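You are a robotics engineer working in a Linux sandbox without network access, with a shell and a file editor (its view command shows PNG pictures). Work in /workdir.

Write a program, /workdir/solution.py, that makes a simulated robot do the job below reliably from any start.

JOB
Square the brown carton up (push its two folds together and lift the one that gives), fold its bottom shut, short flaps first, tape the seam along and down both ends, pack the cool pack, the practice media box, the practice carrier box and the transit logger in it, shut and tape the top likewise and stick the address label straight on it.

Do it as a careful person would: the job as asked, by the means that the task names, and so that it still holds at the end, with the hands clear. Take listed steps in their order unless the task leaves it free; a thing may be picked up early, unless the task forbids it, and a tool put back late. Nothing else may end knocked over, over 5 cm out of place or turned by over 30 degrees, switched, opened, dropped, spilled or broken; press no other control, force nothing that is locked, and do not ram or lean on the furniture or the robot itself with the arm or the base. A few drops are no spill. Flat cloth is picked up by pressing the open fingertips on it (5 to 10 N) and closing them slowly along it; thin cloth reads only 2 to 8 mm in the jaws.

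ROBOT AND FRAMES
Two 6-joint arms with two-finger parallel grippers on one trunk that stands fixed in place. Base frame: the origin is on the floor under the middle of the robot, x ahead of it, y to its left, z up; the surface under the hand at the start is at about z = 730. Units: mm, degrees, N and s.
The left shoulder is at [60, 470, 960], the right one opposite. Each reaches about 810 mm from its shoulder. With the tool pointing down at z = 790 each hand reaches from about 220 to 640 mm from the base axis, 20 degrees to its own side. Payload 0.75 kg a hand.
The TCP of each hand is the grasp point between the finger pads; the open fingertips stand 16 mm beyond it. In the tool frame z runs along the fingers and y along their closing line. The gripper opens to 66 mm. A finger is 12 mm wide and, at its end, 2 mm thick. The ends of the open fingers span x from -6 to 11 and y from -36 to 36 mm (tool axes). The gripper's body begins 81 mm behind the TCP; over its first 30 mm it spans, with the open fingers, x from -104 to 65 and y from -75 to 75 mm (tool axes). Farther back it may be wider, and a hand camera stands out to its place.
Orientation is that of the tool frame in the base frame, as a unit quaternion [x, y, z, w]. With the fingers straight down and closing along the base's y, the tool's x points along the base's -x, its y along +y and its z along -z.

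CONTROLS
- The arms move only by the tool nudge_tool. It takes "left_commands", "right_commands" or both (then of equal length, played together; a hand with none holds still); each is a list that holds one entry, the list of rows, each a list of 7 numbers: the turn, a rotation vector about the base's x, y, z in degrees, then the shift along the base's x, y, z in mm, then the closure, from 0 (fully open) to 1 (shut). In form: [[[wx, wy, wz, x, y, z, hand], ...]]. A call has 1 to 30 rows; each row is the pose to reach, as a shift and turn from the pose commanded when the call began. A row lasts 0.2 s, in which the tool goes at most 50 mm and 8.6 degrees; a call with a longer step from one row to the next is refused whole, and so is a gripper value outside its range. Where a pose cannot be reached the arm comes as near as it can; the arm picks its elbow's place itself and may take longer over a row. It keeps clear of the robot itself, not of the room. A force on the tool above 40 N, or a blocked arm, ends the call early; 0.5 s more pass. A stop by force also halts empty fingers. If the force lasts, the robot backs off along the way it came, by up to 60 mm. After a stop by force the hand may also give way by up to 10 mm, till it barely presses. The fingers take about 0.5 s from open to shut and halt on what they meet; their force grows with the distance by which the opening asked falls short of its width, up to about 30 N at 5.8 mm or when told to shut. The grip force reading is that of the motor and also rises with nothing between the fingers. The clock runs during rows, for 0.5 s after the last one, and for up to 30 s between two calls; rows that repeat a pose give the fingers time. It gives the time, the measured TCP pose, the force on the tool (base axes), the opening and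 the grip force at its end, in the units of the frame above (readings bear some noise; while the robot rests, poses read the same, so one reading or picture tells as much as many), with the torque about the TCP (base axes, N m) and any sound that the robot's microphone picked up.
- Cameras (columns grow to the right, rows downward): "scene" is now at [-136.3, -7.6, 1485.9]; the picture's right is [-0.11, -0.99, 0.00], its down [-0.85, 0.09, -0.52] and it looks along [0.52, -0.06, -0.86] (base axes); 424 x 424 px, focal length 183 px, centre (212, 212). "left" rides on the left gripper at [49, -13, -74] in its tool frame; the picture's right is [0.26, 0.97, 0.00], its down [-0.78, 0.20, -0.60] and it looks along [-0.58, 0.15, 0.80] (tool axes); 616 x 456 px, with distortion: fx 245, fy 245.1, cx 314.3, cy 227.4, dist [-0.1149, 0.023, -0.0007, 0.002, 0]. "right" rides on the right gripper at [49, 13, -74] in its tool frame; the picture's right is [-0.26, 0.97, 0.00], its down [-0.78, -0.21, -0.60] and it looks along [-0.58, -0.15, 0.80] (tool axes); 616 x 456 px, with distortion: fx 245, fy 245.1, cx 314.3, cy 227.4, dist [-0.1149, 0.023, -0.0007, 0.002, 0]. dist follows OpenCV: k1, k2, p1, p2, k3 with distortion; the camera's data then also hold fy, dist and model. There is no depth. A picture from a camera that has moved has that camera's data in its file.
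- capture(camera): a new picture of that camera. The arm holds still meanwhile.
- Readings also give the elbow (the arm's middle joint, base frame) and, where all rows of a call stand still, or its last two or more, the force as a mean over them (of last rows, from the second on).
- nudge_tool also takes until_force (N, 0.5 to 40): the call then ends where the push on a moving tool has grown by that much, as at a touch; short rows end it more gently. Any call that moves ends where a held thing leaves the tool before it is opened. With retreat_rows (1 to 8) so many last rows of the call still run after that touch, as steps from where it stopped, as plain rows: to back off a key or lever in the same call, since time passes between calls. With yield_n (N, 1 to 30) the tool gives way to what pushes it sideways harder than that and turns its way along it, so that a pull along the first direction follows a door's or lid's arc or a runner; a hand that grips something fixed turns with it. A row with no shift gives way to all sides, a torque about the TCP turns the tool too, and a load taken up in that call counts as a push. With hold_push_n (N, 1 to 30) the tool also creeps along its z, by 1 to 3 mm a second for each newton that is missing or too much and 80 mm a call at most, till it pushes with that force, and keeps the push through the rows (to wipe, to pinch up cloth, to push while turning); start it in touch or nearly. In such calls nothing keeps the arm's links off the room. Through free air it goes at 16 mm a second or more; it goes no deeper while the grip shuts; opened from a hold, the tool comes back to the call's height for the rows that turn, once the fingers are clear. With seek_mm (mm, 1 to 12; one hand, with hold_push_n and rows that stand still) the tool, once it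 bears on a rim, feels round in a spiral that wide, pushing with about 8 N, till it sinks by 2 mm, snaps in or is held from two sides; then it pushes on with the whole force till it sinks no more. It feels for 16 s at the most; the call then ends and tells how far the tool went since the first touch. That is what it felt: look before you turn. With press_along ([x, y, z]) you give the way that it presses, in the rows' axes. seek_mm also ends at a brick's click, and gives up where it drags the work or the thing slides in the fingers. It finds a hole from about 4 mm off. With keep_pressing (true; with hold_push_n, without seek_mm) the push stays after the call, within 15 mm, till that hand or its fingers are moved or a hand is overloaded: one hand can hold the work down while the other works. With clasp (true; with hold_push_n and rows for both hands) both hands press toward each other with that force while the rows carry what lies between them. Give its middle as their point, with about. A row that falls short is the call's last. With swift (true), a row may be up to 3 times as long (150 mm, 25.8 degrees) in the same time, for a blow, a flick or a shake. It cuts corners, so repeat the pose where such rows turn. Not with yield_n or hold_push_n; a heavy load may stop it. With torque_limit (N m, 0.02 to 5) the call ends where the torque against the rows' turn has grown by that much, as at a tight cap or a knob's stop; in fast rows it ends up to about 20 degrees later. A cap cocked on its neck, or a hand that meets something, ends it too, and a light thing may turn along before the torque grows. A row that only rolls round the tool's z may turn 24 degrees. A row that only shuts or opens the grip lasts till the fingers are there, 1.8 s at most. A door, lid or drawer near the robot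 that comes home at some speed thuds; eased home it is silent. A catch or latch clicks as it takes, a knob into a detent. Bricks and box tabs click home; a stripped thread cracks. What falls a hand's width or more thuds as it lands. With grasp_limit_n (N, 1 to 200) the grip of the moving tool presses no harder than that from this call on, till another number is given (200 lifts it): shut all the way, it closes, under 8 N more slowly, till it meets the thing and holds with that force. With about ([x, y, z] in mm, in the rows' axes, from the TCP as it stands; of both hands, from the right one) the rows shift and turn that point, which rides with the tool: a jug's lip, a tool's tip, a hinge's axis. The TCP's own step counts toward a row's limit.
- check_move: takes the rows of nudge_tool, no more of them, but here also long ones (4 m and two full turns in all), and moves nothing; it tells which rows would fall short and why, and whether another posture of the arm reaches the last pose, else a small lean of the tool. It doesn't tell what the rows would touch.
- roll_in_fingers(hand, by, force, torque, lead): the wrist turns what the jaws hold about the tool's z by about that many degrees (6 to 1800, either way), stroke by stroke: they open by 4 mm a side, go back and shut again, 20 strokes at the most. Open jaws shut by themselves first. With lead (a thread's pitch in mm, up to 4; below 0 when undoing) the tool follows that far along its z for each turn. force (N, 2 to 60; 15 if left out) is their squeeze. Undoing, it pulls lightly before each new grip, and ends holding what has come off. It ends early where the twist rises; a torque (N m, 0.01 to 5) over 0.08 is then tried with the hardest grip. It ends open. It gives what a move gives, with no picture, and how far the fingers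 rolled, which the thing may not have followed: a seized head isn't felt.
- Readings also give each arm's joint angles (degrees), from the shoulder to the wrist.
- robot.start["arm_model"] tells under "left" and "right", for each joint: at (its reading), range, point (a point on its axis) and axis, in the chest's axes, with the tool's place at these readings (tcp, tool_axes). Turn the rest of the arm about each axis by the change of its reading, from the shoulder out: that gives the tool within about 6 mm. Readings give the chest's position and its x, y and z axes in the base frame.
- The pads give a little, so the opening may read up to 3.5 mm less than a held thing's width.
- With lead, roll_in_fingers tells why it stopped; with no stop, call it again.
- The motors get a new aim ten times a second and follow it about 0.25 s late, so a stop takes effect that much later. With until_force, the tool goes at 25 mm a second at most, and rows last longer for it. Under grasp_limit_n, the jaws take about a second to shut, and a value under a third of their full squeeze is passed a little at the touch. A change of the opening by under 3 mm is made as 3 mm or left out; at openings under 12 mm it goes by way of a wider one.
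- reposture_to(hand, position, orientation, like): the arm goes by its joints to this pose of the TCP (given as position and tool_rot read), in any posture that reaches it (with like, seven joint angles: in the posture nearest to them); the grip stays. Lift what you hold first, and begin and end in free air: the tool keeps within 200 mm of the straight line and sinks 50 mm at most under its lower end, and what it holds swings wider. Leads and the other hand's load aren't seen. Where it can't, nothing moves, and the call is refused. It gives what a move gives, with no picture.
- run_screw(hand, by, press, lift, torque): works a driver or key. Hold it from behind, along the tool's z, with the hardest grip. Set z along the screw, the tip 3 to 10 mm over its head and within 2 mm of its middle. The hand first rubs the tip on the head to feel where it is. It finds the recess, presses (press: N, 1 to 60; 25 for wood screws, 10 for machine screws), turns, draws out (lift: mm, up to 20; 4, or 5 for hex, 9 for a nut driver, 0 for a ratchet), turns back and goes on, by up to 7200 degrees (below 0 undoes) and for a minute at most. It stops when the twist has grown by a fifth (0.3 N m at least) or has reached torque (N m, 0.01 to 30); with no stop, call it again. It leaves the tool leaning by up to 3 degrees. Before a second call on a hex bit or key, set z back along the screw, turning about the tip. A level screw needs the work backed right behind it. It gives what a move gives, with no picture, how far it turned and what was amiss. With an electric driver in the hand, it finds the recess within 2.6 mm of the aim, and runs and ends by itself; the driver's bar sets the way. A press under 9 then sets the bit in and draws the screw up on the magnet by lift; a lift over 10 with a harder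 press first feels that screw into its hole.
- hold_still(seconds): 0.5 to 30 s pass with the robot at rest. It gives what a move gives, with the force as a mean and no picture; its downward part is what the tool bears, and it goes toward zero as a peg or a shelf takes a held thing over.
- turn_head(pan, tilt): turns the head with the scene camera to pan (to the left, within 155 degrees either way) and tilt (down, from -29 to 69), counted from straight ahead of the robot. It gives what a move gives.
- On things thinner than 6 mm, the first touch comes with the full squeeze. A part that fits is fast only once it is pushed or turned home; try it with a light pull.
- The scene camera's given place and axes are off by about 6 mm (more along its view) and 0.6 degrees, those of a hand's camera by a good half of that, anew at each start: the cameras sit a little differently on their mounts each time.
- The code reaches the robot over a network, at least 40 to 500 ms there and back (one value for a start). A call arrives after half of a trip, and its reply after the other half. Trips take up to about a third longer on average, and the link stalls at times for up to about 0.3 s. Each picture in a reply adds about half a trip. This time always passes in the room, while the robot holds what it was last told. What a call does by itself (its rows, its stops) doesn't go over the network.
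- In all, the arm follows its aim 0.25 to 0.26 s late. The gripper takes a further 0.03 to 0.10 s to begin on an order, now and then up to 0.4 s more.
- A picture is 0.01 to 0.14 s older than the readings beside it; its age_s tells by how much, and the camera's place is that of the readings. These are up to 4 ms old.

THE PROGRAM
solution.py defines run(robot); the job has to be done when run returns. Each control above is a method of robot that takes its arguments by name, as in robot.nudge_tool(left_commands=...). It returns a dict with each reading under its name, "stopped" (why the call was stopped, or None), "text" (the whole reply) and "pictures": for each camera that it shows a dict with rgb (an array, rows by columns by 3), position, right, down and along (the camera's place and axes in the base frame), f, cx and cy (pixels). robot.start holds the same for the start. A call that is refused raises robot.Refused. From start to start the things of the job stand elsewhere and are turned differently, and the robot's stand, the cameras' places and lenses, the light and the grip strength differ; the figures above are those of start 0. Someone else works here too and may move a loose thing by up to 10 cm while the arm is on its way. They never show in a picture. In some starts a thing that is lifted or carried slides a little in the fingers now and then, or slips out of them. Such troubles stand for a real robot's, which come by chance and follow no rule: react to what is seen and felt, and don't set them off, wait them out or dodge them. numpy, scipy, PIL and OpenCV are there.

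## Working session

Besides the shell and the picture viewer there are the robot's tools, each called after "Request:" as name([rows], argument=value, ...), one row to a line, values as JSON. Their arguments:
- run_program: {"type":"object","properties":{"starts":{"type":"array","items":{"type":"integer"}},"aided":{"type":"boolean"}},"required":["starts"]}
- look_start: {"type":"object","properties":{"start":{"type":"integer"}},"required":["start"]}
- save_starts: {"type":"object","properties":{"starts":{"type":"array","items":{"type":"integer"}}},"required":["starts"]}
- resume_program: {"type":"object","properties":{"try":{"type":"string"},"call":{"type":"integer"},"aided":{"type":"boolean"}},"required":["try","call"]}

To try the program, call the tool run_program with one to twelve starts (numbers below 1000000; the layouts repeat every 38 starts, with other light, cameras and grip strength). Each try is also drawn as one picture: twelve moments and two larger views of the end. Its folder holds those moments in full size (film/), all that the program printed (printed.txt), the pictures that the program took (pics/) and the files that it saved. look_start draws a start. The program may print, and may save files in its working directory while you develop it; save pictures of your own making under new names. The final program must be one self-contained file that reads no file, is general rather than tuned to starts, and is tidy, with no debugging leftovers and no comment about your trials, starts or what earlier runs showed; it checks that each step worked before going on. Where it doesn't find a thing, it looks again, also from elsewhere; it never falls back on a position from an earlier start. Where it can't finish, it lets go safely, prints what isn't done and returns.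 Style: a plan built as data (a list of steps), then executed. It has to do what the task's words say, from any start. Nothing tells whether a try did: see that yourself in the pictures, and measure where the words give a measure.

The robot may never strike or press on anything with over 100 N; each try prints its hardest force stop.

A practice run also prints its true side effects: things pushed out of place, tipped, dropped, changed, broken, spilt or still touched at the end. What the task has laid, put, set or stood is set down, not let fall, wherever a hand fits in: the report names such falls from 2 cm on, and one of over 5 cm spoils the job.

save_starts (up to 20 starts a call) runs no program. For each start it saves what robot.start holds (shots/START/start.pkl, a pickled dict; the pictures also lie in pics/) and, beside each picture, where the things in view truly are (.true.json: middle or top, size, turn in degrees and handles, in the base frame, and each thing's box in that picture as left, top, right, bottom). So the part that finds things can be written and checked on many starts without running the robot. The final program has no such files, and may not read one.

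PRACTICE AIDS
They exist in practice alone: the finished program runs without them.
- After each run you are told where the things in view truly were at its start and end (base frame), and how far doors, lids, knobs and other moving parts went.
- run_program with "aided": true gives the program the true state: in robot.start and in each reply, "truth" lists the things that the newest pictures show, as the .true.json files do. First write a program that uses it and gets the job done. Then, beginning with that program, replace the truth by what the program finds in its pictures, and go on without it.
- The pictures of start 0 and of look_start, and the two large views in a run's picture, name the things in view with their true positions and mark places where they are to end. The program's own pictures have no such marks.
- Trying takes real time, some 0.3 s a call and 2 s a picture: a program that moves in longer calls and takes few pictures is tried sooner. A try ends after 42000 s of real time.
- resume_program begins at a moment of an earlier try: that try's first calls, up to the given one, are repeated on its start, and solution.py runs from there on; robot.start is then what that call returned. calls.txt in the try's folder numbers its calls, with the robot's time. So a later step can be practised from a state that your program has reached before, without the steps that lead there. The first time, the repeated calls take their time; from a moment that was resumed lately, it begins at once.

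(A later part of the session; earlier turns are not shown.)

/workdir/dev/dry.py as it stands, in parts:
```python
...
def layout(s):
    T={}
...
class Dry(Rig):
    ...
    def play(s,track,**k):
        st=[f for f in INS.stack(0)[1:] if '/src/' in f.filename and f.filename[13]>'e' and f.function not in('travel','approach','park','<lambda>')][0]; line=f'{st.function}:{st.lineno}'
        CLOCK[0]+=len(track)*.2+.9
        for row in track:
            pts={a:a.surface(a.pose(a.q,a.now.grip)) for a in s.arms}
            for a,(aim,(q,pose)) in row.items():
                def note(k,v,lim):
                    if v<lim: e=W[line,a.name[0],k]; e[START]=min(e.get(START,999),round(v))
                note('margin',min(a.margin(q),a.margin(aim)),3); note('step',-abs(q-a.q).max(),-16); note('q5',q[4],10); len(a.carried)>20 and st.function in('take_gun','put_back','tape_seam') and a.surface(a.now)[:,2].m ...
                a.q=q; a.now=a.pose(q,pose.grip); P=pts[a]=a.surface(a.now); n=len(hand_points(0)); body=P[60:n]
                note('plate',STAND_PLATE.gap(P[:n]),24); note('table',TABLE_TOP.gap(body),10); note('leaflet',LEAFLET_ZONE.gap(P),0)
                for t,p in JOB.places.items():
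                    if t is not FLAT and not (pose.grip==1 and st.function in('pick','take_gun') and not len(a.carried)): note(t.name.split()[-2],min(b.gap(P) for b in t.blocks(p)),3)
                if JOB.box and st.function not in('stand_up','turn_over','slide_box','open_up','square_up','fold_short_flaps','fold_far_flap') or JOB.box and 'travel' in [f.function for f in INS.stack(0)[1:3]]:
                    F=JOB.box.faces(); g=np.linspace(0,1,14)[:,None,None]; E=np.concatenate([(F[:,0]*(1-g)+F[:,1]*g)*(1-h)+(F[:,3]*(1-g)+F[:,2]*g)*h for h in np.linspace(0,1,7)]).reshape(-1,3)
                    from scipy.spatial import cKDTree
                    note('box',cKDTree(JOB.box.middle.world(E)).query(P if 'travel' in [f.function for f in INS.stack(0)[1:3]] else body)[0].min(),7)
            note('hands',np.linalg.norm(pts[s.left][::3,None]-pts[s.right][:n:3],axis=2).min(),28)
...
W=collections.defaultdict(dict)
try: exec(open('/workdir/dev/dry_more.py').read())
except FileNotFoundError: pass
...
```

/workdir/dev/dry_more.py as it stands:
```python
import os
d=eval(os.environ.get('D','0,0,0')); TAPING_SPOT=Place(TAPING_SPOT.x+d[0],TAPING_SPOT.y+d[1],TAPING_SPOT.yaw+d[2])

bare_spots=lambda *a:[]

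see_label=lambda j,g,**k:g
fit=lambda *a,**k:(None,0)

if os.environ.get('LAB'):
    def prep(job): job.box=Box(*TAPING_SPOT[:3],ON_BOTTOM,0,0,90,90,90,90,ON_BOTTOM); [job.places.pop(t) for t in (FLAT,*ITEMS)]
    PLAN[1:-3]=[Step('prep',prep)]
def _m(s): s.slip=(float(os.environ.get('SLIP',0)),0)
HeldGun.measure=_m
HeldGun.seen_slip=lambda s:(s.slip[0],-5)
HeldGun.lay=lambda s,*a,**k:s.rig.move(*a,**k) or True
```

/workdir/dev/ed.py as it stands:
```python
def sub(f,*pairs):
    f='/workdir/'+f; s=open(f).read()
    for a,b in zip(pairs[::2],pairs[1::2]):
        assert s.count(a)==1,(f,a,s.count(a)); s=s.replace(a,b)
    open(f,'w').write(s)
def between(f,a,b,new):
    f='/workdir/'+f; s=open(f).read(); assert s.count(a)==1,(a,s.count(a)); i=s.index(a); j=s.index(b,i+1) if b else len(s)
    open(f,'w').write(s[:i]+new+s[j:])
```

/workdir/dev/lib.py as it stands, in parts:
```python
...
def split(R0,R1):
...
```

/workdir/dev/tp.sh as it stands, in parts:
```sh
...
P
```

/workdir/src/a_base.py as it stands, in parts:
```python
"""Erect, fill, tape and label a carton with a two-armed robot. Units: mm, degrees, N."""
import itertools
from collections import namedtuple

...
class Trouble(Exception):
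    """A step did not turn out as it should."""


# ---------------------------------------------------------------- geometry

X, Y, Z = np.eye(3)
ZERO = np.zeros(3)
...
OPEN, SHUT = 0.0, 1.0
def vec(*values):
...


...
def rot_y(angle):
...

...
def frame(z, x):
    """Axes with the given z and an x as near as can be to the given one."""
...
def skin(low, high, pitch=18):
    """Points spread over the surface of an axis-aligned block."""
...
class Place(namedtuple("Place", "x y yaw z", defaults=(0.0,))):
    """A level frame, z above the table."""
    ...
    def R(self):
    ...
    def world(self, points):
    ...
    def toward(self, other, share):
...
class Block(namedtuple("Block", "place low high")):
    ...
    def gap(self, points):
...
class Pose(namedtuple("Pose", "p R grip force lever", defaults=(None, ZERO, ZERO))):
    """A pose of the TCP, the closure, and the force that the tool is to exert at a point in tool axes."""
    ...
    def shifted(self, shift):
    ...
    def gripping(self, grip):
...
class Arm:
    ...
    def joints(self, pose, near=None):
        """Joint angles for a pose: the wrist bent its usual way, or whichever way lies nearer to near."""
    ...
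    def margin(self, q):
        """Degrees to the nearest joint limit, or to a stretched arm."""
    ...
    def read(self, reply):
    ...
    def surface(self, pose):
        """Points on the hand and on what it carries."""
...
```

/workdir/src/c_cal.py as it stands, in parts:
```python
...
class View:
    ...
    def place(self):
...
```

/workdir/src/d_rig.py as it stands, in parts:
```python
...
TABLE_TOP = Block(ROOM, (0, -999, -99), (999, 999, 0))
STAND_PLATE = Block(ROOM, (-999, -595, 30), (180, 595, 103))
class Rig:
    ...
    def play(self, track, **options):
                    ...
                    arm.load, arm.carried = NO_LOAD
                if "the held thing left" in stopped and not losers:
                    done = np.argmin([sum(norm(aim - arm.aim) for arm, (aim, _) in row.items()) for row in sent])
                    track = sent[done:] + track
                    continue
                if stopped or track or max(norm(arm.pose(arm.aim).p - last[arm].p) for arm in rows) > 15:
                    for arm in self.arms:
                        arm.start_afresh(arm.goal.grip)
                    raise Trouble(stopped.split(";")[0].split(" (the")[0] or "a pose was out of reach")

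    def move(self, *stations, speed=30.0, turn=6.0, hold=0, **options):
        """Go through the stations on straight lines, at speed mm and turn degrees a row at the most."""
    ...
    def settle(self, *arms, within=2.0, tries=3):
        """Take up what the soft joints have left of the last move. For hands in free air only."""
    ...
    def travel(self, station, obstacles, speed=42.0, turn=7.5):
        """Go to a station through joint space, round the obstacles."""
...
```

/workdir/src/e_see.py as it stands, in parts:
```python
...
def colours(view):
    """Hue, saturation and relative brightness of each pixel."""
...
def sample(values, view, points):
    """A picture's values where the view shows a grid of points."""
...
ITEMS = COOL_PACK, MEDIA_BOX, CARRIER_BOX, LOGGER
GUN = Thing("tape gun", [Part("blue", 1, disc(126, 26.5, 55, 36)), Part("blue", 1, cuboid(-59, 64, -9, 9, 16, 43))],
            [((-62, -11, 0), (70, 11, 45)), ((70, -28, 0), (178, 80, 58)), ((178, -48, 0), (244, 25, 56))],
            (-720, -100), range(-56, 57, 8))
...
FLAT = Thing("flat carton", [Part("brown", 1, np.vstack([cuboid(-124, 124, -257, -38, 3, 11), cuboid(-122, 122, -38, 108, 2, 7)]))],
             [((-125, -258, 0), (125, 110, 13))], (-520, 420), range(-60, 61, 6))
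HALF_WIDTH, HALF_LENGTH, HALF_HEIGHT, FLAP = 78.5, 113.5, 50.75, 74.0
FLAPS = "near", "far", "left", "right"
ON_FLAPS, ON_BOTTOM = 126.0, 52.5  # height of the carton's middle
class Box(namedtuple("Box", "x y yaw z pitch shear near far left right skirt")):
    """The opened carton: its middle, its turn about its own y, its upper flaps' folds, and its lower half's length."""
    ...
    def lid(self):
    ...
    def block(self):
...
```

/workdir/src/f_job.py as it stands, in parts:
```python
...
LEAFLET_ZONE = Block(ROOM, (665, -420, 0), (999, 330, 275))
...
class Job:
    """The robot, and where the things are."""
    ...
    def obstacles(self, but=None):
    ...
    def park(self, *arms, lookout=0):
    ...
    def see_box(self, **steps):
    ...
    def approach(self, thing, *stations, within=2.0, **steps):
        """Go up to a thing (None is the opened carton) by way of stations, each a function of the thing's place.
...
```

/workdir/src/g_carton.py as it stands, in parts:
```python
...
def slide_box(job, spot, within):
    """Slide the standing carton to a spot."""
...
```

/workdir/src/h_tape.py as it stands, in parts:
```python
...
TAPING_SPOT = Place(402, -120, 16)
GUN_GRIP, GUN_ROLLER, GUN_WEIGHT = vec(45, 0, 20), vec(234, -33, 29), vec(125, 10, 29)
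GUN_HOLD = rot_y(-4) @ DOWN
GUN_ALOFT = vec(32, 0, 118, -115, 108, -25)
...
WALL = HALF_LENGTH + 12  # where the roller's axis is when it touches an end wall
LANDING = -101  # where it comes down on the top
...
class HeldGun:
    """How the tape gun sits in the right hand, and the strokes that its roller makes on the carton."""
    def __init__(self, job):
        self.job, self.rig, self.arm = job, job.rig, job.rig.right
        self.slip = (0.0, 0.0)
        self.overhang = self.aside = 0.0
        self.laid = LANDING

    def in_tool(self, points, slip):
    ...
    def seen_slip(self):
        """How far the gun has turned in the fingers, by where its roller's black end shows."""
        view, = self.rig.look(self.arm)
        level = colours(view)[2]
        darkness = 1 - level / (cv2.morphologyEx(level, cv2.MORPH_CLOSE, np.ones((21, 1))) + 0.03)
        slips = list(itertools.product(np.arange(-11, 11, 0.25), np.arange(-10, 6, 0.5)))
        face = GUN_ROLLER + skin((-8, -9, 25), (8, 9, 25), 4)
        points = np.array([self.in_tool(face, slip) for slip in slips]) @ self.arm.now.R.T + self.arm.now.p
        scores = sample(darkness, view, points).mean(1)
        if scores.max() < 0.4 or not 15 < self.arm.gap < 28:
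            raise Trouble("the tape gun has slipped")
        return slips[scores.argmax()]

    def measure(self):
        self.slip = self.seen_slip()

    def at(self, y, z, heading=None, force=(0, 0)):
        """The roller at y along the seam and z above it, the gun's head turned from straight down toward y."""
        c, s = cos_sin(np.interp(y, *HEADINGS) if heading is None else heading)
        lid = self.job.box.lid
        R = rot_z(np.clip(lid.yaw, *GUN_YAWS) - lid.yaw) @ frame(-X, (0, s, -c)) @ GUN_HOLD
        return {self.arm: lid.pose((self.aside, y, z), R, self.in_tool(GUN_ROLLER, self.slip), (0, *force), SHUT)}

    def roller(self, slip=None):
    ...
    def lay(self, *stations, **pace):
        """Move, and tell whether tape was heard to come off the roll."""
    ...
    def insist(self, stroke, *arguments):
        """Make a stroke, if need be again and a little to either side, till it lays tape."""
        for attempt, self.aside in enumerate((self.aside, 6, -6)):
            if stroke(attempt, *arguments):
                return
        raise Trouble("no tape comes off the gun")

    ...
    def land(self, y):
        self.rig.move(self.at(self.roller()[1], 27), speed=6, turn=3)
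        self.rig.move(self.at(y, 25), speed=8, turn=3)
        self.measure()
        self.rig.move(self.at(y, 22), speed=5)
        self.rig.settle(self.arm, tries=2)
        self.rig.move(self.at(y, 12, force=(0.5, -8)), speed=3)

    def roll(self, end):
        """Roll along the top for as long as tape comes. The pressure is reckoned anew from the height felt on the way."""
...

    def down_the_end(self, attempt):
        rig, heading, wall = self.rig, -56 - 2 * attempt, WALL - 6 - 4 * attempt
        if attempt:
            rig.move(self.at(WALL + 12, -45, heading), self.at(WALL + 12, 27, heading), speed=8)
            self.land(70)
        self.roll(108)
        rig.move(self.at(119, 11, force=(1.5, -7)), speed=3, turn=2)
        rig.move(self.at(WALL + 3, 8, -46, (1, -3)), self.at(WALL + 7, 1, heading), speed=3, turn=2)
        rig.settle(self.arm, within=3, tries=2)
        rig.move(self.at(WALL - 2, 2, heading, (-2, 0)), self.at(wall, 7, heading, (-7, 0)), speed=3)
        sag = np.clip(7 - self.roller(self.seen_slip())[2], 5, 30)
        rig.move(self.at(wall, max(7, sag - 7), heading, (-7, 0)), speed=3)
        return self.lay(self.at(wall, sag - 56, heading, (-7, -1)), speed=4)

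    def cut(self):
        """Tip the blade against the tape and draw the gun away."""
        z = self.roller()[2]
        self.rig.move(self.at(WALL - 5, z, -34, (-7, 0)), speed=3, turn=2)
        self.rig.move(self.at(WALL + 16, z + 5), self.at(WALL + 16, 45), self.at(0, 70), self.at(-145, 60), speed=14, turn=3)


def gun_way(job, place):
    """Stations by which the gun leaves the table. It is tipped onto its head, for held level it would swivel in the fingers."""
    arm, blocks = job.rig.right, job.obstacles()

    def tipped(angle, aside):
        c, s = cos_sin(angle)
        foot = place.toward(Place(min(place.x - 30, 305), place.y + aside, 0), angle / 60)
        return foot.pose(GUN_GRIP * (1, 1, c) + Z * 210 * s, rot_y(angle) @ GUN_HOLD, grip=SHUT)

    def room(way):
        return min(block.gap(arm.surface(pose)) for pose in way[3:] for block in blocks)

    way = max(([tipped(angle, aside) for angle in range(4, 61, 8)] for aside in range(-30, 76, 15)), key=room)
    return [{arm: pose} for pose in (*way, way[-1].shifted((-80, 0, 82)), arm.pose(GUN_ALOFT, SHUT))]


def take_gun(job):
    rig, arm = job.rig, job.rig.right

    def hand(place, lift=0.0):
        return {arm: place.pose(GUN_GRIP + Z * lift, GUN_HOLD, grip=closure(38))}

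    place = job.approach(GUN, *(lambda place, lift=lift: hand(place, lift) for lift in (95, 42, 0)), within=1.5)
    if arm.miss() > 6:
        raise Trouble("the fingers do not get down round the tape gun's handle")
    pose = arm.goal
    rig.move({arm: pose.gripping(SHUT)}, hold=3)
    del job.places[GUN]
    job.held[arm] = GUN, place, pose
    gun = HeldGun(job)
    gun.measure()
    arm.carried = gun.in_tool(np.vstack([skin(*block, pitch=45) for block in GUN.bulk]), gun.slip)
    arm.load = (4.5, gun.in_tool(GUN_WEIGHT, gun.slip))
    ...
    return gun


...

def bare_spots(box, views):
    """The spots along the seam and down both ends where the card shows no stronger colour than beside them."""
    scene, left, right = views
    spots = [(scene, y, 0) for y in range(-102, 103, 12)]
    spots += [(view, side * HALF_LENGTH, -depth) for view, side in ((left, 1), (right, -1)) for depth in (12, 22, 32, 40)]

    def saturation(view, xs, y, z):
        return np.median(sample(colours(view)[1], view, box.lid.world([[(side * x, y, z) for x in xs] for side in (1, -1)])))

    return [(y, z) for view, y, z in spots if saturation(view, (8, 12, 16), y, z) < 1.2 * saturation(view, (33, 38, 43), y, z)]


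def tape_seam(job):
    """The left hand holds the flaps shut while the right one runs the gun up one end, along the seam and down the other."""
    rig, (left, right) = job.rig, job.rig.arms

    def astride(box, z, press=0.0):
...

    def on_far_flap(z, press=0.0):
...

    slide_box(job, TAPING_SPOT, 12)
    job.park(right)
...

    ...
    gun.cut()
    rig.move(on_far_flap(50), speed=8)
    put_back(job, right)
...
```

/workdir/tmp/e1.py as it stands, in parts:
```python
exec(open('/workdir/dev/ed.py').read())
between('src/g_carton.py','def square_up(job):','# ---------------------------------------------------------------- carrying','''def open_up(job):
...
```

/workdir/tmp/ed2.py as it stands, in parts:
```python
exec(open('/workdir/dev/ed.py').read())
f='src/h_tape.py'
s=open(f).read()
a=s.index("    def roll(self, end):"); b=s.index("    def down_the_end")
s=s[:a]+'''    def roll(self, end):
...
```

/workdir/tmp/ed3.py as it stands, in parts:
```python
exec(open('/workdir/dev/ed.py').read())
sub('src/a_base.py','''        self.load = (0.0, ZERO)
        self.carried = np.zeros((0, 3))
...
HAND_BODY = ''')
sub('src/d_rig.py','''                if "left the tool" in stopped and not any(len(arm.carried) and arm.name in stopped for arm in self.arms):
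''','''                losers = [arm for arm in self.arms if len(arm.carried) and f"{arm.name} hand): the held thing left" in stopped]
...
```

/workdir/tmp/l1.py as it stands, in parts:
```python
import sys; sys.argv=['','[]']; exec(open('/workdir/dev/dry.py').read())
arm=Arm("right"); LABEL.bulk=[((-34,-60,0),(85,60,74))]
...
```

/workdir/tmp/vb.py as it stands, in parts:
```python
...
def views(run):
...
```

```bash
cd /workdir && for s in 4 9 11 12 15; do echo "-- $s"; grep -nE "take_gun|  gun |!!" runs/098_start$s/log.txt | head -14 | cut -c1-170 | sed -E 's/b\[[^]]*\]//g; s/ l\[[^]]*\]e\[[^]]*\]//' | grep -E "gun \[|!!|roller"; done
```

```text
-- 4
82:!! stopped in row 1 (right hand): the force on the tool passed its limit at 41 N
227:  gun [-1.  1.] [0 3 3] T[-1 -1 10 0 0]
228:325 440 m take_gun:1617 r[255 -418 267]e[-1 -3 2]g20  roller[-143 -301 -60] 
229:327 448 t take_gun:1618 r[418 -470 503]e[-2 -1 3]g20  roller[48 -363 216] 
231:  gun [6.8 0. ] [0 0 -22] T[1 4 9 10 -2]
239:  gun [7.5 2.5] [1 8 -25] T[2 4 9 10 1]
243:  gun [6.8 1.5] [1 5 -22] T[2 4 10 9 0]
245:  gun [6.8 1.5] [1 5 -22] T[1 4 9 9 0]
-- 9
173:  gun [0.5 0.5] [0 2 -2] T[-2 1 9 0 0]
174:252 408 m take_gun:1617 r[257 -403 267]e[0 1 2]g22  roller[-136 -291 -63] 
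175:254 417 t take_gun:1618 r[419 -463 498]e[0 0 2]g22  roller[58 -361 211] 
177:!! the tape gun has slipped
-- 11
170:  gun [0.5 1. ] [1 3 -2] T[-2 0 9 0 1]
171:245 391 m take_gun:1617F[1 2 26] r[259 -360 267]e[2 0 2]g22  roller[-105 -255 -63] 
172:247 400 t take_gun:1618F[1 1 26] r[424 -465 496]e[4 1 3]g22  roller[80 -359 206] 
174:  gun [7.2 1. ] [0 3 -24] T[1 1 6 8 0]
182:  gun [8.5 1. ] [0 3 -28] T[1 0 6 8 1]
186:  gun [7.2 0. ] [0 0 -24] T[1 1 7 8 -1]
188:  gun [ 7.  -0.5] [-1 -2 -23] T[2 0 6 7 -1]
190:  gun [ 6.8 -0.5] [-1 -2 -22] T[1 0 7 7 -1]
-- 12
64:!! neither fold gave
172:  gun [-0.2  1.5] [1 5 1] T[2 0 9 -1 0]
173:248 399 m take_gun:1617F[-4 6 22] r[257 -405 269]e[0 -1 5]g22  roller[-130 -289 -60] 
174:250 408 t take_gun:1618F[-4 5 21] r[418 -464 500]e[-1 0 4]g22  roller[59 -357 210] 
176:  gun [8.5 1. ] [0 3 -28] T[4 0 6 9 0]
184:  gun [9.5 1.5] [0 5 -31] T[6 0 6 9 1]
188:  gun [9.5 0. ] [-1 0 -31] T[5 -1 7 9 -1]
190:  gun [10.8 -0.5] [-2 -2 -35] T[7 0 6 11 -1]
-- 15
21:!! stopped in row 5 (left hand): the held thing left the tool
184:  gun [0.5 0.5] [0 2 -2] T[-1 -1 9 0 0]
185:256 350 m take_gun:1617F[-5 7 21] r[256 -383 266]e[0 0 1]g22  roller[-115 -276 -63] 
186:258 360 t take_gun:1618 r[416 -463 500]e[-2 1 3]g22  roller[74 -355 215] 
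188:  gun [5.5 0. ] [0 0 -18] T[-1 0 7 5 0]
196:  gun [7.2 0.5] [0 2 -24] T[0 0 7 7 1]
200:  gun [ 6.8 -0.5] [-1 -2 -22] T[-1 0 8 6 -1]
202:  gun [ 6.5 -1. ] [-1 -3 -21] T[0 0 8 6 -1]
```

```bash
cd /workdir && for s in 11 15 4; do echo "-- $s"; dev/tp.sh 098_start$s 1 0 999 | sed -E 's/  +/ /g' | cut -c1-2600; done; cat tmp/h2.py; python3 tmp/h2.py 098_start4
```

```text
-- 11
<0 1> ta[-105 -255 -63] ta[80 -359 206] ta[4 -146 60] <7 1> up[1 -140 -46]R[6 -136 -44] up[0 -142 -51] up[-3 -121 -51]R[1 -126 -51]r up[-3 -119 -11]R[2 -126 -11]rr ta[1 -128 23] la[0 -129 25]R[6 -129 26] la[-1 -103 21]R[4 -102 22] <8 1> la[1 -103 23]R[2 -101 24] la[-1 -101 22] la[3 -98 13]R[2 -93 15]r <7 0> ro[0 -92 13]R[0 -88 15] <7 -0> ro[0 -77 13]R[1 -75 14] <7 -0> ro[2 -60 13]R[1 -57 14]r <6 -1> ro[2 -57 12]R[1 -55 14] <6 -1> ro[1 -44 12]R[-2 -44 14]r <5 -1> ro[2 -30 11]R[-2 -32 14]r ta[1 -29 11] ta[1 -29 11] ta[1 -29 11] ta[2 -29 11] <3 -0> ro[2 -29 10]R[-5 -29 13] <1 -0> ro[2 -13 9]R[0 -12 13]r <-0 0> ro[2 2 9]R[2 2 12] <-1 0> ro[2 22 9]R[4 21 12]r <-1 0> ro[1 40 9]R[3 40 13]r <-0 1> ro[-3 57 8]R[1 55 12]r <0 2> ro[-3 80 6]R[-2 75 12]rr <0 4> ro[-2 75 8]R[-3 77 12]r <-0 4> rog23[-4 82 7]R[-1 81 12]r <-0 4> rog23[-3 96 5]R[0 94 13] do[-13 129 -12]R[-10 150 -19]r do[-5 133 1]R[-2 151 -12] do[1 132 -2] STOP 327 stopped in row 4 (right hand): the force on the tool passed i !! stopped in row 4 (right hand): the force on the tool passed its lim
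-- 15
<0 0> ta[-115 -276 -63] ta[74 -355 215] ta[2 -144 60] <6 0> up[4 -140 -45]R[4 -139 -43] up[-1 -140 -52] up[-4 -120 -51]R[-1 -125 -49]r up[-6 -116 -10]R[-2 -125 -10]rr ta[-2 -126 25] la[-2 -126 26]R[2 -127 27] la[-2 -101 22]R[3 -103 24] <7 0> la[-1 -101 22]R[0 -102 24] la[-1 -101 22] la[0 -99 12]R[-4 -95 15]r <7 -0> ro[-2 -96 12]R[-4 -95 14] <6 -1> ro[-1 -75 12]R[-3 -76 14]r <6 -1> ro[-1 -59 12]R[-3 -58 15]r <6 -1> ro[0 -55 12]R[-2 -55 14] <6 -1> ro[0 -41 12]R[-4 -42 13]r <5 -1> ro[0 -27 11]R[-4 -27 13]r ta[0 -26 11] ta[0 -26 11] ta[0 -26 11] ta[0 -26 11] <4 -1> ro[0 -22 11]R[-6 -23 14] <2 -1> ro[-1 -7 10]R[-8 -7 12]r <0 -1> ro[0 9 10]R[-4 6 12]r <0 -0> ro[1 26 10]R[-2 26 13]r <0 -0> ro[1 43 9]R[-2 40 13]r <-0 0> ro[0 61 9]R[-2 59 12]r <-0 0> ro[-2 82 8]R[-3 79 12]r <0 2> ro[-2 79 9]R[-3 77 13] <0 2> ro[-1 84 9]R[-5 84 12] <-0 2> ro[-3 99 8]R[-4 97 12]r do[-11 131 -10]R[-9 139 -12] do[-1 136 1]R[0 142 -3] do[-1 133 2] STOP 336 stopped in row 5 (right hand): the force on the tool passed i !! stopped in row 5 (right hand): the force on the tool passed its lim
-- 4
<-1 1> tag20[-143 -301 -60] tag20[48 -363 216] tag20[4 -147 60] <7 0> upg20[5 -141 -45]R[12 -141 -43] upg20[-1 -141 -52] upg20[-2 -119 -50]R[5 -126 -50]r upg20[-4 -117 -11]R[2 -129 -13]rr tag20[-1 -126 25] lag20[0 -125 27]R[9 -133 27] lag20[-1 -100 24]R[8 -107 23] <8 2> lag20[-1 -100 20]R[6 -101 22] lag20[-1 -100 20] lag20[1 -97 13]R[4 -93 15]r <7 2> rog20[0 -91 13]R[7 -89 16]r <7 2> rog20[1 -73 14]R[8 -72 16] <7 2> rog20[1 -59 14]R[7 -57 16]r <7 1> rog20[1 -56 12]R[7 -55 16] <7 1> rog20[2 -40 12]R[8 -41 15]r <7 1> rog20[0 -26 12]R[8 -24 15]r tag20[0 -26 13] tag20[0 -25 12] tag20[0 -25 12] tag20[0 -25 12] <7 1> rog20[0 -25 12]R[5 -24 15] <7 1> rog20[1 -7 12]R[6 -7 15]r <7 1> rog20[0 13 12]R[7 13 15]r <7 1> rog20[0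 30 12]R[6 31 15]r <7 2> rog20[1 47 12]R[7 48 15]r <6 2> rog20[0 68 12]R[4 67 14]r <6 1> rog20[-2 86 11]R[5 84 14]r <6 2> rog20[-3 83 12]R[4 85 14] <6 2> rog20[-2 90 11]R[4 88 13] <6 2> rog20[-2 101 11]R[4 100 13]r dog20[-10 132 -9]R[-3 133 -9] dog20[1 137 3]R[9 139 2] dog20[0 132 2] dog21[5 111 0]R[2 126 -15]r dog20[6 110 1]R[-1 126 -12] dog20[6 109 -44]R[-5 127 -61]rr cug21[5 109 -45]S cug20[2 -149 58] tag20[1 -148 58]
exec(open('/workdir/tmp/vb.py').read())
rows=[]
for run in sys.argv[1:]:
    V=views(run); L=open(f'/workdir/runs/{run}/log.txt').read().splitlines()
    for i,l in enumerate(L):
        if l.startswith('  bare'):
            n=[int(x.split()[0]) for x in L[:i] if x[0].isdigit()][-1]
            s,a,b=load(V,n+1,n+2,n+3); ims=[]
            for v,c,h in ((s,(0,0,0),50),(a,(0,113,-10),120),(b,(0,-113,-10),120)):
                x,y=v.project(s.box.lid.world([c]))[0]; im=cv2.warpAffine(v.rgb,np.float32([[180/h,0,180-x*180/h],[0,180/h,180-y*180/h]]),(360,360),flags=cv2.INTER_CUBIC)
                ims.append(im)
            rows.append(np.hstack(ims))
Image.fromarray(np.vstack(rows)).save('/workdir/tmp/m.png')
```

View /workdir/tmp/m.png

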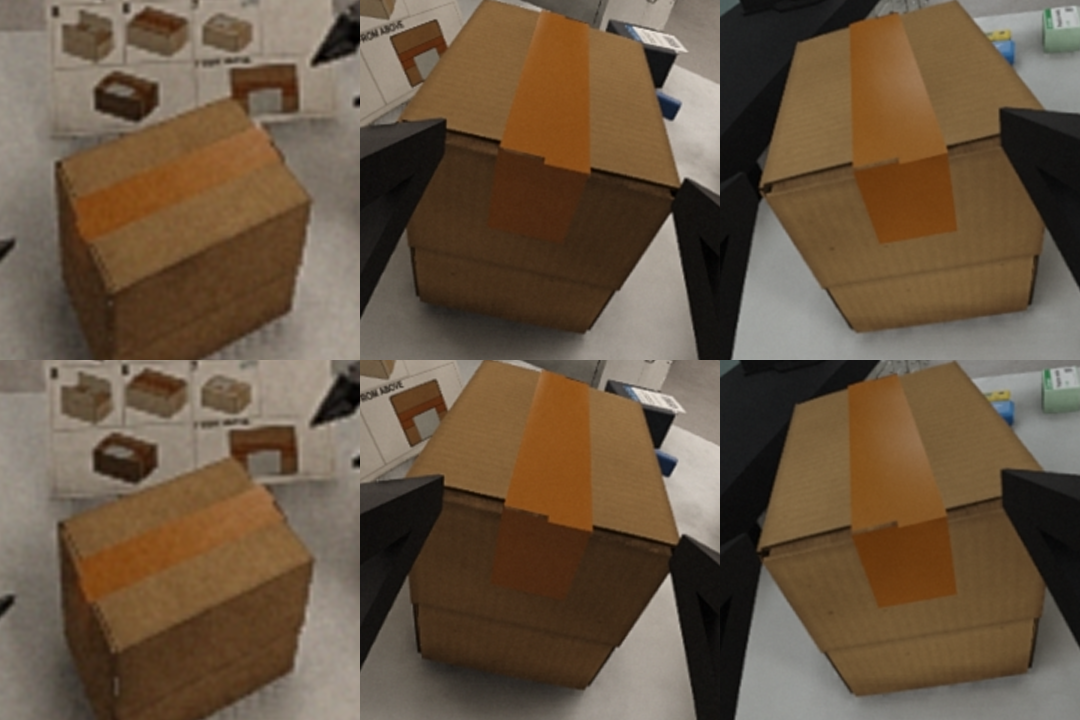

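```bash
cd /workdir && cat > tmp/e2.py <<'E'
exec(open('/workdir/dev/ed.py').read())
sub('src/a_base.py','''    """A step did not turn out as it should."""
''','''    """A step did not turn out as it should."""


class Overload(Trouble):
    """The robot ended a move because of the force that it read."""
''')
sub('src/d_rig.py','''                    raise Trouble(stopped.split(";")[0]''','''                    kind = Overload if "force" in stopped and not losers else Trouble
                    raise kind(stopped.split(";")[0]''')
sub('src/h_tape.py','np.arange(-11, 11, 0.25), np.arange(-10, 6, 0.5)','np.arange(-10, 21, 0.25), np.arange(-10, 8, 0.5)',
'frame(-X, (0, s, -c)) @ GUN_HOLD','frame(-X, (0, s, -c)) @ rot_y(-self.pitch) @ GUN_HOLD',
'self.overhang = self.aside = 0.0','self.pitch = self.overhang = self.aside = 0.0',
'''    def measure(self):
        self.slip = self.seen_slip()
''','''    def measure(self, upright=False):
        """Take note of the slip, and let the hand make up for it so that the gun hangs upright."""
        self.slip = self.seen_slip()
        self.pitch = self.slip[0] if upright else self.pitch
''',
'''            if stroke(attempt, *arguments):
                return
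''','''            with contextlib.suppress(Overload):
                if stroke(attempt, *arguments):
                    return
''')
between('src/h_tape.py','    def down_the_end(self','    def cut(self)','''    def down_the_end(self, attempt):
        """The gun is leant over only once it bears on the wall: drawing in a stretched arm reads as a great force."""
        rig, heading, wall = self.rig, -55 - attempt, WALL - 4 - 3 * attempt
        if attempt:
            self.withdraw()
            self.land(70)
        self.roll(108)
        rig.move(self.at(118, 12, force=(1.5, -6)), self.at(WALL + 2, 11, -42, (1, -1)), speed=3, turn=2)
        self.measure()
        rig.move(self.at(WALL + 6, -3, -44), speed=3, turn=2)
        rig.move(self.at(WALL - 2, -2, -45, (-2, 0)), self.at(wall, 2, -48, (-7, 0)), self.at(wall, 2, heading, (-7, 0)), speed=3, turn=2)
        sag = np.clip(2 - self.roller(self.seen_slip())[2], 0, 30)
        rig.move(self.at(wall, max(2, sag - 7), heading, (-7, 0)), speed=3)
        return self.lay(self.at(wall, sag - 56, heading, (-7, -1)), speed=4)

    def withdraw(self):
        """Take the roller off the wall that it may be on, and up."""
        _, y, z = self.roller()
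        out = self.job.box.lid.R @ Y * np.sign(y) * np.clip(WALL + 8 - abs(y), 0, 25) * (z < 4 and abs(y) > 95)
        pose = self.arm.now.gripping(SHUT).shifted(out)
        self.rig.move({self.arm: pose}, {self.arm: pose.shifted(Z * max(32 - z, 0))}, speed=8)

''')
sub('src/h_tape.py','''        foot = place.toward(Place(min(place.x - 30, 305), place.y + aside, 0), angle / 60)
        return foot.pose(GUN_GRIP * (1, 1, c) + Z * 210 * s''','''        foot = place.toward(Place(255, place.y + aside, 0), angle / 72)
        return foot.pose(GUN_GRIP * (1, 1, c) + Z * 204 * s''','range(4, 61, 8)','range(8, 73, 8)','way[-1].shifted((-80, 0, 82))','way[-1].shifted((-70, 0, 70))')
between('src/h_tape.py','def bare_spots(','def tape_seam(','''def bare_spots(box, views):
    """The spots along the seam and down both ends where the card shows no stronger colour than beside them."""
    spots = [(views, y, 0) for y in range(-102, 103, 12)]
    spots += [([view], side * HALF_LENGTH, -depth) for view, side in zip(views[1:], (1, -1)) for depth in (12, 22, 32, 40)]

    def taped(view, y, z):
        on, beside = (np.median(sample(colours(view)[1], view, box.lid.world([[(side * x, y, z) for x in xs] for side in (1, -1)])))
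                      for xs in ((8, 12, 16), (33, 38, 43)))
        return on > 1.2 * beside

    return [(y, z) for witnesses, y, z in spots if not any(taped(view, y, z) for view in witnesses)]


''')
between('src/h_tape.py','    slide_box(job, TAPING_SPOT, 12)','    rig.move(on_far_flap(50), speed=8)','''    def run_the_gun():
        gun.measure(upright=True)
        gun.insist(gun.up_the_end)
        rig.move(gun.at(-WALL - 3, 10, force=(3, 1)), gun.at(-WALL, 26), speed=5)
        gun.land(LANDING)
        gun.insist(gun.along_the_top, -62)
        gun.overhang = np.clip(gun.roller()[2] - 12, -10, 15)
        gun.insist(gun.along_the_top, -25)
        rig.move(astride(job.box, 45), speed=6)
        rig.move(on_far_flap(35), speed=15)
        rig.settle(left, tries=2)
        rig.move(on_far_flap(0, 12), speed=5)
        gun.insist(gun.along_the_top, 92)
        gun.insist(gun.down_the_end)
        gun.cut()

    slide_box(job, TAPING_SPOT, 12)
    job.park(right)
    box = job.approach(None, lambda box: astride(box, 95))
    rig.move(astride(box, 62), speed=20)
    rig.settle(left, tries=2)
    rig.move(astride(box, 0, 10), speed=6)
    job.box = box._replace(**dict.fromkeys(FLAPS, 90))
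    job.see_box()
    gun = take_gun(job)
    job.travel(gun.at(-145, 55), speed=14, turn=3.5)
    try:
        run_the_gun()
    except Trouble:
        gun.withdraw()
        raise
''')
sub('src/a_base.py','import itertools\n','import contextlib\nimport itertools\n')
sub('src/h_tape.py','''        self.rig.move(self.at(y, 25), speed=8, turn=3)
        self.measure()
        self.rig.move(self.at(y, 22), speed=5)''','''        self.rig.move(self.at(y, 25), speed=8, turn=3)
        self.measure(upright=True)
        self.rig.move(self.at(y, 22), speed=5, turn=3)''')
sub('dev/dry_more.py',"def _m(s): s.slip=(float(os.environ.get('SLIP',0)),0)","def _m(s,upright=False):\n    if upright: s.slip=(float(os.environ.get('SLIP',0)),0); s.pitch=s.slip[0]")
sub('dev/dry.py',"note('level',100*a.now.R[2,2],-64)","note('level',100*a.now.R[2,2],-42); note('elbow',q[2],52)")
E
python3 tmp/e2.py && for sl in 0 14 -4; do echo SLIP $sl; SLIP=$sl python3 dev/dry.py "[0,4,13,18]" 1:8 | grep -vE "^(pick|buckle|slide_flat|stand_up|fold_|set_down|move_aside|open_up|square_up)"; done
```

```text
SLIP 0
0 385; 4 422; 13 405; 18 365; 
tape_seam:222 l elbow 0:49 4:49 13:49 18:49 n4
take_gun:165 r margin 4:2 0:3 13:3 18:3 n4
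take_gun:166 r level 0:-61 13:-61 18:-51 4:-44 n4
down_the_end:112 r elbow 0:51 4:51 13:51 18:51 n4
down_the_end:114 r elbow 0:51 4:51 13:51 18:51 n4
down_the_end:115 r elbow 0:51 4:51 13:51 18:51 n4
put_back:174 r level 0:-61 13:-61 18:-61 4:-44 n4
put_back:174 r margin 4:2 0:3 13:3 18:3 n4
inspect:227 l elbow 4:46 n1
take_gun:166 r margin 4:3 13:3 n2
SLIP 14
0 387; 4 424; 13 407; 18 366; 
tape_seam:222 l elbow 0:49 4:49 13:49 18:49 n4
take_gun:165 r margin 4:2 0:3 13:3 18:3 n4
take_gun:166 r level 0:-61 13:-61 18:-51 4:-44 n4
down_the_end:109 r elbow 0:35 4:35 13:35 18:35 n4
down_the_end:111 r elbow 0:31 4:31 13:31 18:31 n4
down_the_end:111 r margin 0:2 4:2 13:2 18:2 n4
down_the_end:112 r elbow 0:21 4:21 13:21 18:21 n4
down_the_end:112 r margin 0:-7 4:-7 13:-7 18:-7 n4
down_the_end:114 r margin 0:-7 4:-7 13:-7 18:-7 n4
down_the_end:114 r elbow 0:21 4:21 13:21 18:21 n4
down_the_end:115 r margin 0:-7 4:-7 13:-7 18:-7 n4
down_the_end:115 r elbow 0:21 4:21 13:21 18:21 n4
cut:127 r margin 0:-7 4:-7 13:-7 18:-7 n4
cut:127 r elbow 0:21 4:21 13:21 18:21 n4
cut:128 r elbow 0:21 4:21 13:21 18:21 n4
cut:128 r margin 0:-7 4:-7 13:-7 18:-7 n4
put_back:174 r level 0:-61 13:-61 18:-61 4:-44 n4
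put_back:174 r margin 4:2 0:3 13:3 18:3 n4
inspect:227 l elbow 4:46 n1
take_gun:166 r margin 4:3 13:3 n2
SLIP -4
0 385; 4 422; 13 405; 18 364; 
tape_seam:222 l elbow 0:49 4:49 13:49 18:49 n4
take_gun:165 r margin 4:2 0:3 13:3 18:3 n4
take_gun:166 r level 0:-61 13:-61 18:-51 4:-44 n4
put_back:174 r level 0:-61 13:-61 18:-61 4:-44 n4
put_back:174 r margin 4:2 0:3 13:3 18:3 n4
inspect:227 l elbow 4:46 n1
take_gun:166 r margin 4:3 13:3 n2
```

```bash
cd /workdir && cat > tmp/e3.py <<'E'
exec(open('/workdir/dev/ed.py').read())
sub('src/h_tape.py','rot_y(-self.pitch) @ GUN_HOLD','righting @ GUN_HOLD','self.pitch = self.overhang','self.overhang',
'''    def measure(self, upright=False):
        """Take note of the slip, and let the hand make up for it so that the gun hangs upright."""
        self.slip = self.seen_slip()
        self.pitch = self.slip[0] if upright else self.pitch
''','''    def measure(self):
        self.slip = self.seen_slip()
''','self.measure(upright=True)','self.measure()','gun.measure(upright=True)','gun.measure()',
'        lid = self.job.box.lid\n','        lid, righting = self.job.box.lid, rot_y(np.clip(self.slip[0], -4, 6) - self.slip[0])\n')
sub('dev/dry_more.py',"def _m(s,upright=False):\n    if upright: s.slip=(float(os.environ.get('SLIP',0)),0); s.pitch=s.slip[0]","def _m(s): s.slip=(float(os.environ.get('SLIP',0)),0)")
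E
python3 tmp/e3.py; cat >> dev/dry_more.py <<'E'
if os.environ.get('DBG'):
    _r=Dry.route
    def route(s,arm,end,ob):
        w=_r(s,arm,end,ob)
        if len(arm.carried)>20:
            print(); print([np.round(q) for q in w])
            for q in np.linspace(w[0],w[-1],8): P=arm.surface(arm.pose(q)); print(np.round(arm.pose(q).p),round(np.degrees(np.arccos(-arm.pose(q).R[2,2])))+4,[round(b.gap(P)) for b in [STAND_PLATE,TABLE_TOP,*ob] if b.gap(P)<90],round(ob[-1].gap(P)),end='; ')
        return w
    Dry.route=route
E
DBG=1 python3 dev/dry.py "[0]" 1:8 | head -7 | cut -c1-700
```

```text
[array([ 19.,  13., 111.,  20., 122.,  18.]), array([ 19.,   1., 111.,  20., 122.,  18.]), array([  32.,    0.,  118., -115.,  108.,  -25.]), array([  32.,    0.,  118., -115.,  108.,  -25.])]
[ 230. -351. 1000.] 72 [80, 75, 57, 51] 51; [ 238. -401.  990.] 67 [79, 68, 6, 80] 80; [ 260. -448.  996.] 66 [81, 6] 118; [ 293. -485. 1019.] 71 [37] 139; [ 331. -507. 1057.] 81 [84] 156; [ 368. -509. 1107.] 94 [] 153; [ 397. -491. 1163.] 108 [] 153; [ 412. -453. 1219.] 124 [] 159; 
[array([  32.,    0.,  118., -115.,  108.,  -25.]), array([  32.,    0.,  118., -115.,  108.,  -25.]), array([  29.,  -19.,  128., -139.,   20.,  -35.]), array([  29.,  -19.,  128., -139.,   20.,  -35.])]
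[ 412. -453. 1219.] 124 [] 159; [ 440. -441. 1221.] 122 [] 173; [ 463. -423. 1219.] 119 [] 190; [ 479. -400. 1214.] 115 [84] 180; [ 487. -373. 1204.] 110 [87] 140; [ 487. -346. 1191.] 104 [] 105; [ 479. -320. 1172.] 98 [75] 75; [ 462. -298. 1151.] 90 [49] 49; 
[array([  29.,  -20.,  128., -137.,   19.,  -37.]), array([  29.,  -20.,  128., -137.,   19.,  -37.]), array([  32.,    0.,  118., -115.,  108.,  -25.]), array([  32.,    0.,  118., -115.,  108.,  -25.])]
[ 462. -298. 1156.] 90 [54] 54; [ 479. -321. 1176.] 97 [78] 78; [ 487. -347. 1193.] 104 [] 107; [ 487. -375. 1205.] 110 [87] 141; [ 479. -401. 1214.] 114 [85] 180; [ 463. -424. 1219.] 118 [] 191; [ 441. -442. 1220.] 121 [] 174; [ 412. -453. 1219.] 124 [] 159; 
```

```bash
cd /workdir && cat > tmp/t2.py <<'E'
import sys; sys.argv=['','[]']
exec(open('/workdir/dev/dry.py').read())
JOB=job=Job(None); arm=job.rig.right; job.box=Box(*TAPING_SPOT[:3],ON_FLAPS,0,0,90,90,90,90,ON_FLAPS)
gun=HeldGun(job); arm.carried=gun.in_tool(np.vstack([skin(*b,pitch=45) for b in GUN.bulk]),(4,0))
ways={}
for s in range(20):
    job.places=layout(s); place=job.places.pop(GUN); job.places.pop(FLAT); ways[s]=gun_way(job,place)[-3][arm],job.obstacles()
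for sh in ((-70,0,70),(-90,0,80),(-110,0,88),(-70,0,85),(-90,0,92)):
  for dt in (0,3):
    for al in (GUN_ALOFT,vec(45,-5,122,-115,112,-25),vec(32,-12,125,-115,108,-25),vec(40,-15,120,-115,115,-25)):
        res=[]
        for s,(p,ob) in ways.items():
            q0=arm.joints(Pose(p.p+sh,rot_y(-dt)@p.R)); Q=np.linspace(q0,al,20); P=[arm.surface(arm.pose(q)) for q in Q]
            res.append((arm.margin(q0),min(np.degrees(np.arccos(-arm.pose(q).R[2,2]))+4 for q in Q),min(b.gap(p) for p in P for b in ob[:-1]),min(ob[-1].gap(p) for p in P),min(STAND_PLATE.gap(p) for p in P)))
        print(sh,dt,al,np.min(res,0))
E
python3 tmp/t2.py
```

```text
(-70, 0, 70) 0 [  32.    0.  118. -115.  108.  -25.] [ 3.2 65.7 -6.1 62.2 65.1]
(-70, 0, 70) 0 [  45.   -5.  122. -115.  112.  -25.] [ 3.2 66.3 -1.5 62.2 60.4]
(-70, 0, 70) 0 [  32.  -12.  125. -115.  108.  -25.] [ 3.2 64.6  0.6 62.2 63.7]
(-70, 0, 70) 0 [  40.  -15.  120. -115.  115.  -25.] [ 3.2 64.4  2.6 62.2 65. ]
(-70, 0, 70) 3 [  32.    0.  118. -115.  108.  -25.] [ 4.7 63.4 -3.1 56.4 72. ]
(-70, 0, 70) 3 [  45.   -5.  122. -115.  112.  -25.] [ 4.7 64.   0.9 56.4 67.1]
(-70, 0, 70) 3 [  32.  -12.  125. -115.  108.  -25.] [ 4.7 62.4  3.2 56.4 70.5]
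(-70, 0, 70) 3 [  40.  -15.  120. -115.  115.  -25.] [ 4.7 62.2  7.  56.4 71.6]
(-90, 0, 80) 0 [  32.    0.  118. -115.  108.  -25.] [ 2.7 65.3  1.  81.3 52. ]
(-90, 0, 80) 0 [  45.   -5.  122. -115.  112.  -25.] [ 2.7 65.9  7.9 81.3 49.3]
(-90, 0, 80) 0 [  32.  -12.  125. -115.  108.  -25.] [ 2.7 64.2  7.8 81.3 52. ]
(-90, 0, 80) 0 [  40.  -15.  120. -115.  115.  -25.] [ 2.7 64.   9.8 81.3 52. ]
(-90, 0, 80) 3 [  32.    0.  118. -115.  108.  -25.] [ 4.1 63.   3.6 75.4 59.3]
(-90, 0, 80) 3 [  45.   -5.  122. -115.  112.  -25.] [ 4.1 63.7  7.4 75.4 55.4]
(-90, 0, 80) 3 [  32.  -12.  125. -115.  108.  -25.] [ 4.1 62.   9.9 75.4 58.4]
(-90, 0, 80) 3 [  40.  -15.  120. -115.  115.  -25.] [ 4.1 61.8 12.  75.4 60.3]
(-110, 0, 88) 0 [  32.    0.  118. -115.  108.  -25.] [ 2.4 64.9  6.9 99.8 36.3]
(-110, 0, 88) 0 [  45.   -5.  122. -115.  112.  -25.] [ 2.4 65.5 11.1 99.8 36.3]
(-110, 0, 88) 0 [  32.  -12.  125. -115.  108.  -25.] [ 2.4 63.7 12.5 99.8 36.3]
(-110, 0, 88) 0 [  40.  -15.  120. -115.  115.  -25.] [ 2.4 63.5 20.7 99.8 36.3]
(-110, 0, 88) 3 [  32.    0.  118. -115.  108.  -25.] [ 3.7 62.6 10.5 94.6 44.5]
(-110, 0, 88) 3 [  45.   -5.  122. -115.  112.  -25.] [ 3.7 63.2 15.7 94.6 44.5]
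(-110, 0, 88) 3 [  32.  -12.  125. -115.  108.  -25.] [ 3.7 61.6 15.7 94.6 44.5]
(-110, 0, 88) 3 [  40.  -15.  120. -115.  115.  -25.] [ 3.7 61.3 21.2 94.6 44.5]
(-70, 0, 85) 0 [  32.    0.  118. -115.  108.  -25.] [ 0.5 65.5  5.5 62.2 70.7]
(-70, 0, 85) 0 [  45.   -5.  122. -115.  112.  -25.] [ 0.5 66.1  9.7 62.2 66.5]
(-70, 0, 85) 0 [  32.  -12.  125. -115.  108.  -25.] [ 0.5 64.4 12.4 62.2 69.8]
(-70, 0, 85) 0 [  40.  -15.  120. -115.  115.  -25.] [ 0.5 64.2 15.2 62.2 71.6]
(-70, 0, 85) 3 [  32.    0.  118. -115.  108.  -25.] [ 2.  63.2  8.5 56.4 77.4]
(-70, 0, 85) 3 [  45.   -5.  122. -115.  112.  -25.] [ 2.  63.8 12.5 56.4 72.8]
(-70, 0, 85) 3 [  32.  -12.  125. -115.  108.  -25.] [ 2.  62.2 14.3 56.4 76.3]
(-70, 0, 85) 3 [  40.  -15.  120. -115.  115.  -25.] [ 2.  62.  18.3 56.4 77.9]
(-90, 0, 92) 0 [  32.    0.  118. -115.  108.  -25.] [ 0.5 65.2  9.8 81.3 55.8]
(-90, 0, 92) 0 [  45.   -5.  122. -115.  112.  -25.] [ 0.5 65.8 16.8 81.3 55.8]
(-90, 0, 92) 0 [  32.  -12.  125. -115.  108.  -25.] [ 0.5 64.  16.8 81.3 55.8]
(-90, 0, 92) 0 [  40.  -15.  120. -115.  115.  -25.] [ 0.5 63.8 21.1 81.3 55.8]
(-90, 0, 92) 3 [  32.    0.  118. -115.  108.  -25.] [ 1.9 62.9 13.  75.4 64.3]
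(-90, 0, 92) 3 [  45.   -5.  122. -115.  112.  -25.] [ 1.9 63.5 16.6 75.4 61.8]
(-90, 0, 92) 3 [  32.  -12.  125. -115.  108.  -25.] [ 1.9 61.8 19.2 75.4 64.3]
(-90, 0, 92) 3 [  40.  -15.  120. -115.  115.  -25.] [ 1.9 61.6 23.4 75.4 64.3]
```

```bash
cd /workdir && cat > tmp/t2.py <<'E'
import sys; sys.argv=['','[]']
exec(open('/workdir/dev/dry.py').read())
JOB=job=Job(None); arm=job.rig.right; job.box=Box(*TAPING_SPOT[:3],ON_FLAPS,0,0,90,90,90,90,ON_FLAPS)
gun=HeldGun(job); arm.carried=gun.in_tool(np.vstack([skin(*b,pitch=45) for b in GUN.bulk]),(4,0))
ways={}
for s in range(20):
    job.places=layout(s); place=job.places.pop(GUN); job.places.pop(FLAT); [job.places.pop(i) for i in ITEMS]; ways[s]=gun_way(job,place)[-3][arm],job.obstacles()
ends=[arm.joints(gun.at(-145,55)[arm])]; blk=job.box.block(); job.box=job.box._replace(z=ON_BOTTOM,skirt=ON_BOTTOM); ends.append(arm.joints(gun.at(-145,55)[arm]))
def tq(q):
    R=arm.pose(q).R; return np.cross(R@GUN_HOLD.T@vec(80,10,0),-Z*4.5)@R/10
sh=(-105,0,88)
for al in (GUN_ALOFT,vec(45,-18,122,-115,116,-25),vec(45,-18,122,-115,116,-5),vec(45,-18,122,-115,116,15),vec(45,-18,122,-115,116,-45),vec(42,-18,122,-100,116,-10)):
        res=[]
        for s,(p,ob) in ways.items():
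            q0=arm.joints(Pose(p.p+sh,p.R)); Q=np.linspace(q0,al,14); P=[arm.surface(arm.pose(q)) for q in Q]
            res.append((arm.margin(q0),min(b.gap(p) for p in P for b in ob[:-1]),min(ob[-1].gap(p) for p in P),min(STAND_PLATE.gap(p) for p in P)))
        print(al,np.min(res,0),[round(tq(q)[1]) for q in Q[::2]],[[round(tq(q)[1]) for q in np.linspace(al,e,6)] for e in ends],[round(min(b.gap(arm.surface(arm.pose(q))) for q in np.linspace(al,ends[0],16))) for b in (blk,LEAFLET_ZONE)])
E
python3 tmp/t2.py
```

```text
[  32.    0.  118. -115.  108.  -25.] [ 2.1  8.7 95.7 40.6] [11, 14, 13, 9, 3, -6, -15] [[-20, -18, -15, -12, -6, 0], [-20, -20, -18, -14, -8, 0]] [48, 77]
[  45.  -18.  122. -115.  116.  -25.] [ 2.1 19.7 95.7 40.6] [11, 14, 14, 11, 4, -4, -13] [[-18, -20, -19, -15, -9, 0], [-18, -22, -22, -18, -11, 0]] [48, 119]
[  45.  -18.  122. -115.  116.   -5.] [ 2.1 21.  95.7 40.6] [11, 14, 14, 11, 5, -4, -13] [[-17, -19, -19, -15, -9, 0], [-17, -21, -22, -18, -11, 0]] [48, 121]
[  45.  -18.  122. -115.  116.   15.] [ 2.1 19.6 95.7 40.6] [11, 14, 14, 11, 5, -3, -12] [[-17, -19, -18, -15, -9, 0], [-17, -21, -21, -18, -10, 0]] [48, 124]
[  45.  -18.  122. -115.  116.  -45.] [ 2.1 18.7 95.7 40.6] [11, 14, 14, 11, 4, -5, -14] [[-19, -20, -19, -15, -9, 0], [-19, -22, -22, -18, -11, 0]] [48, 118]
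[  42.  -18.  122. -100.  116.  -10.] [ 2.1 20.8 95.7 40.6] [11, 14, 15, 13, 9, 2, -6] [[-10, -13, -14, -13, -8, 0], [-10, -15, -18, -16, -10, 0]] [48, 119]
```

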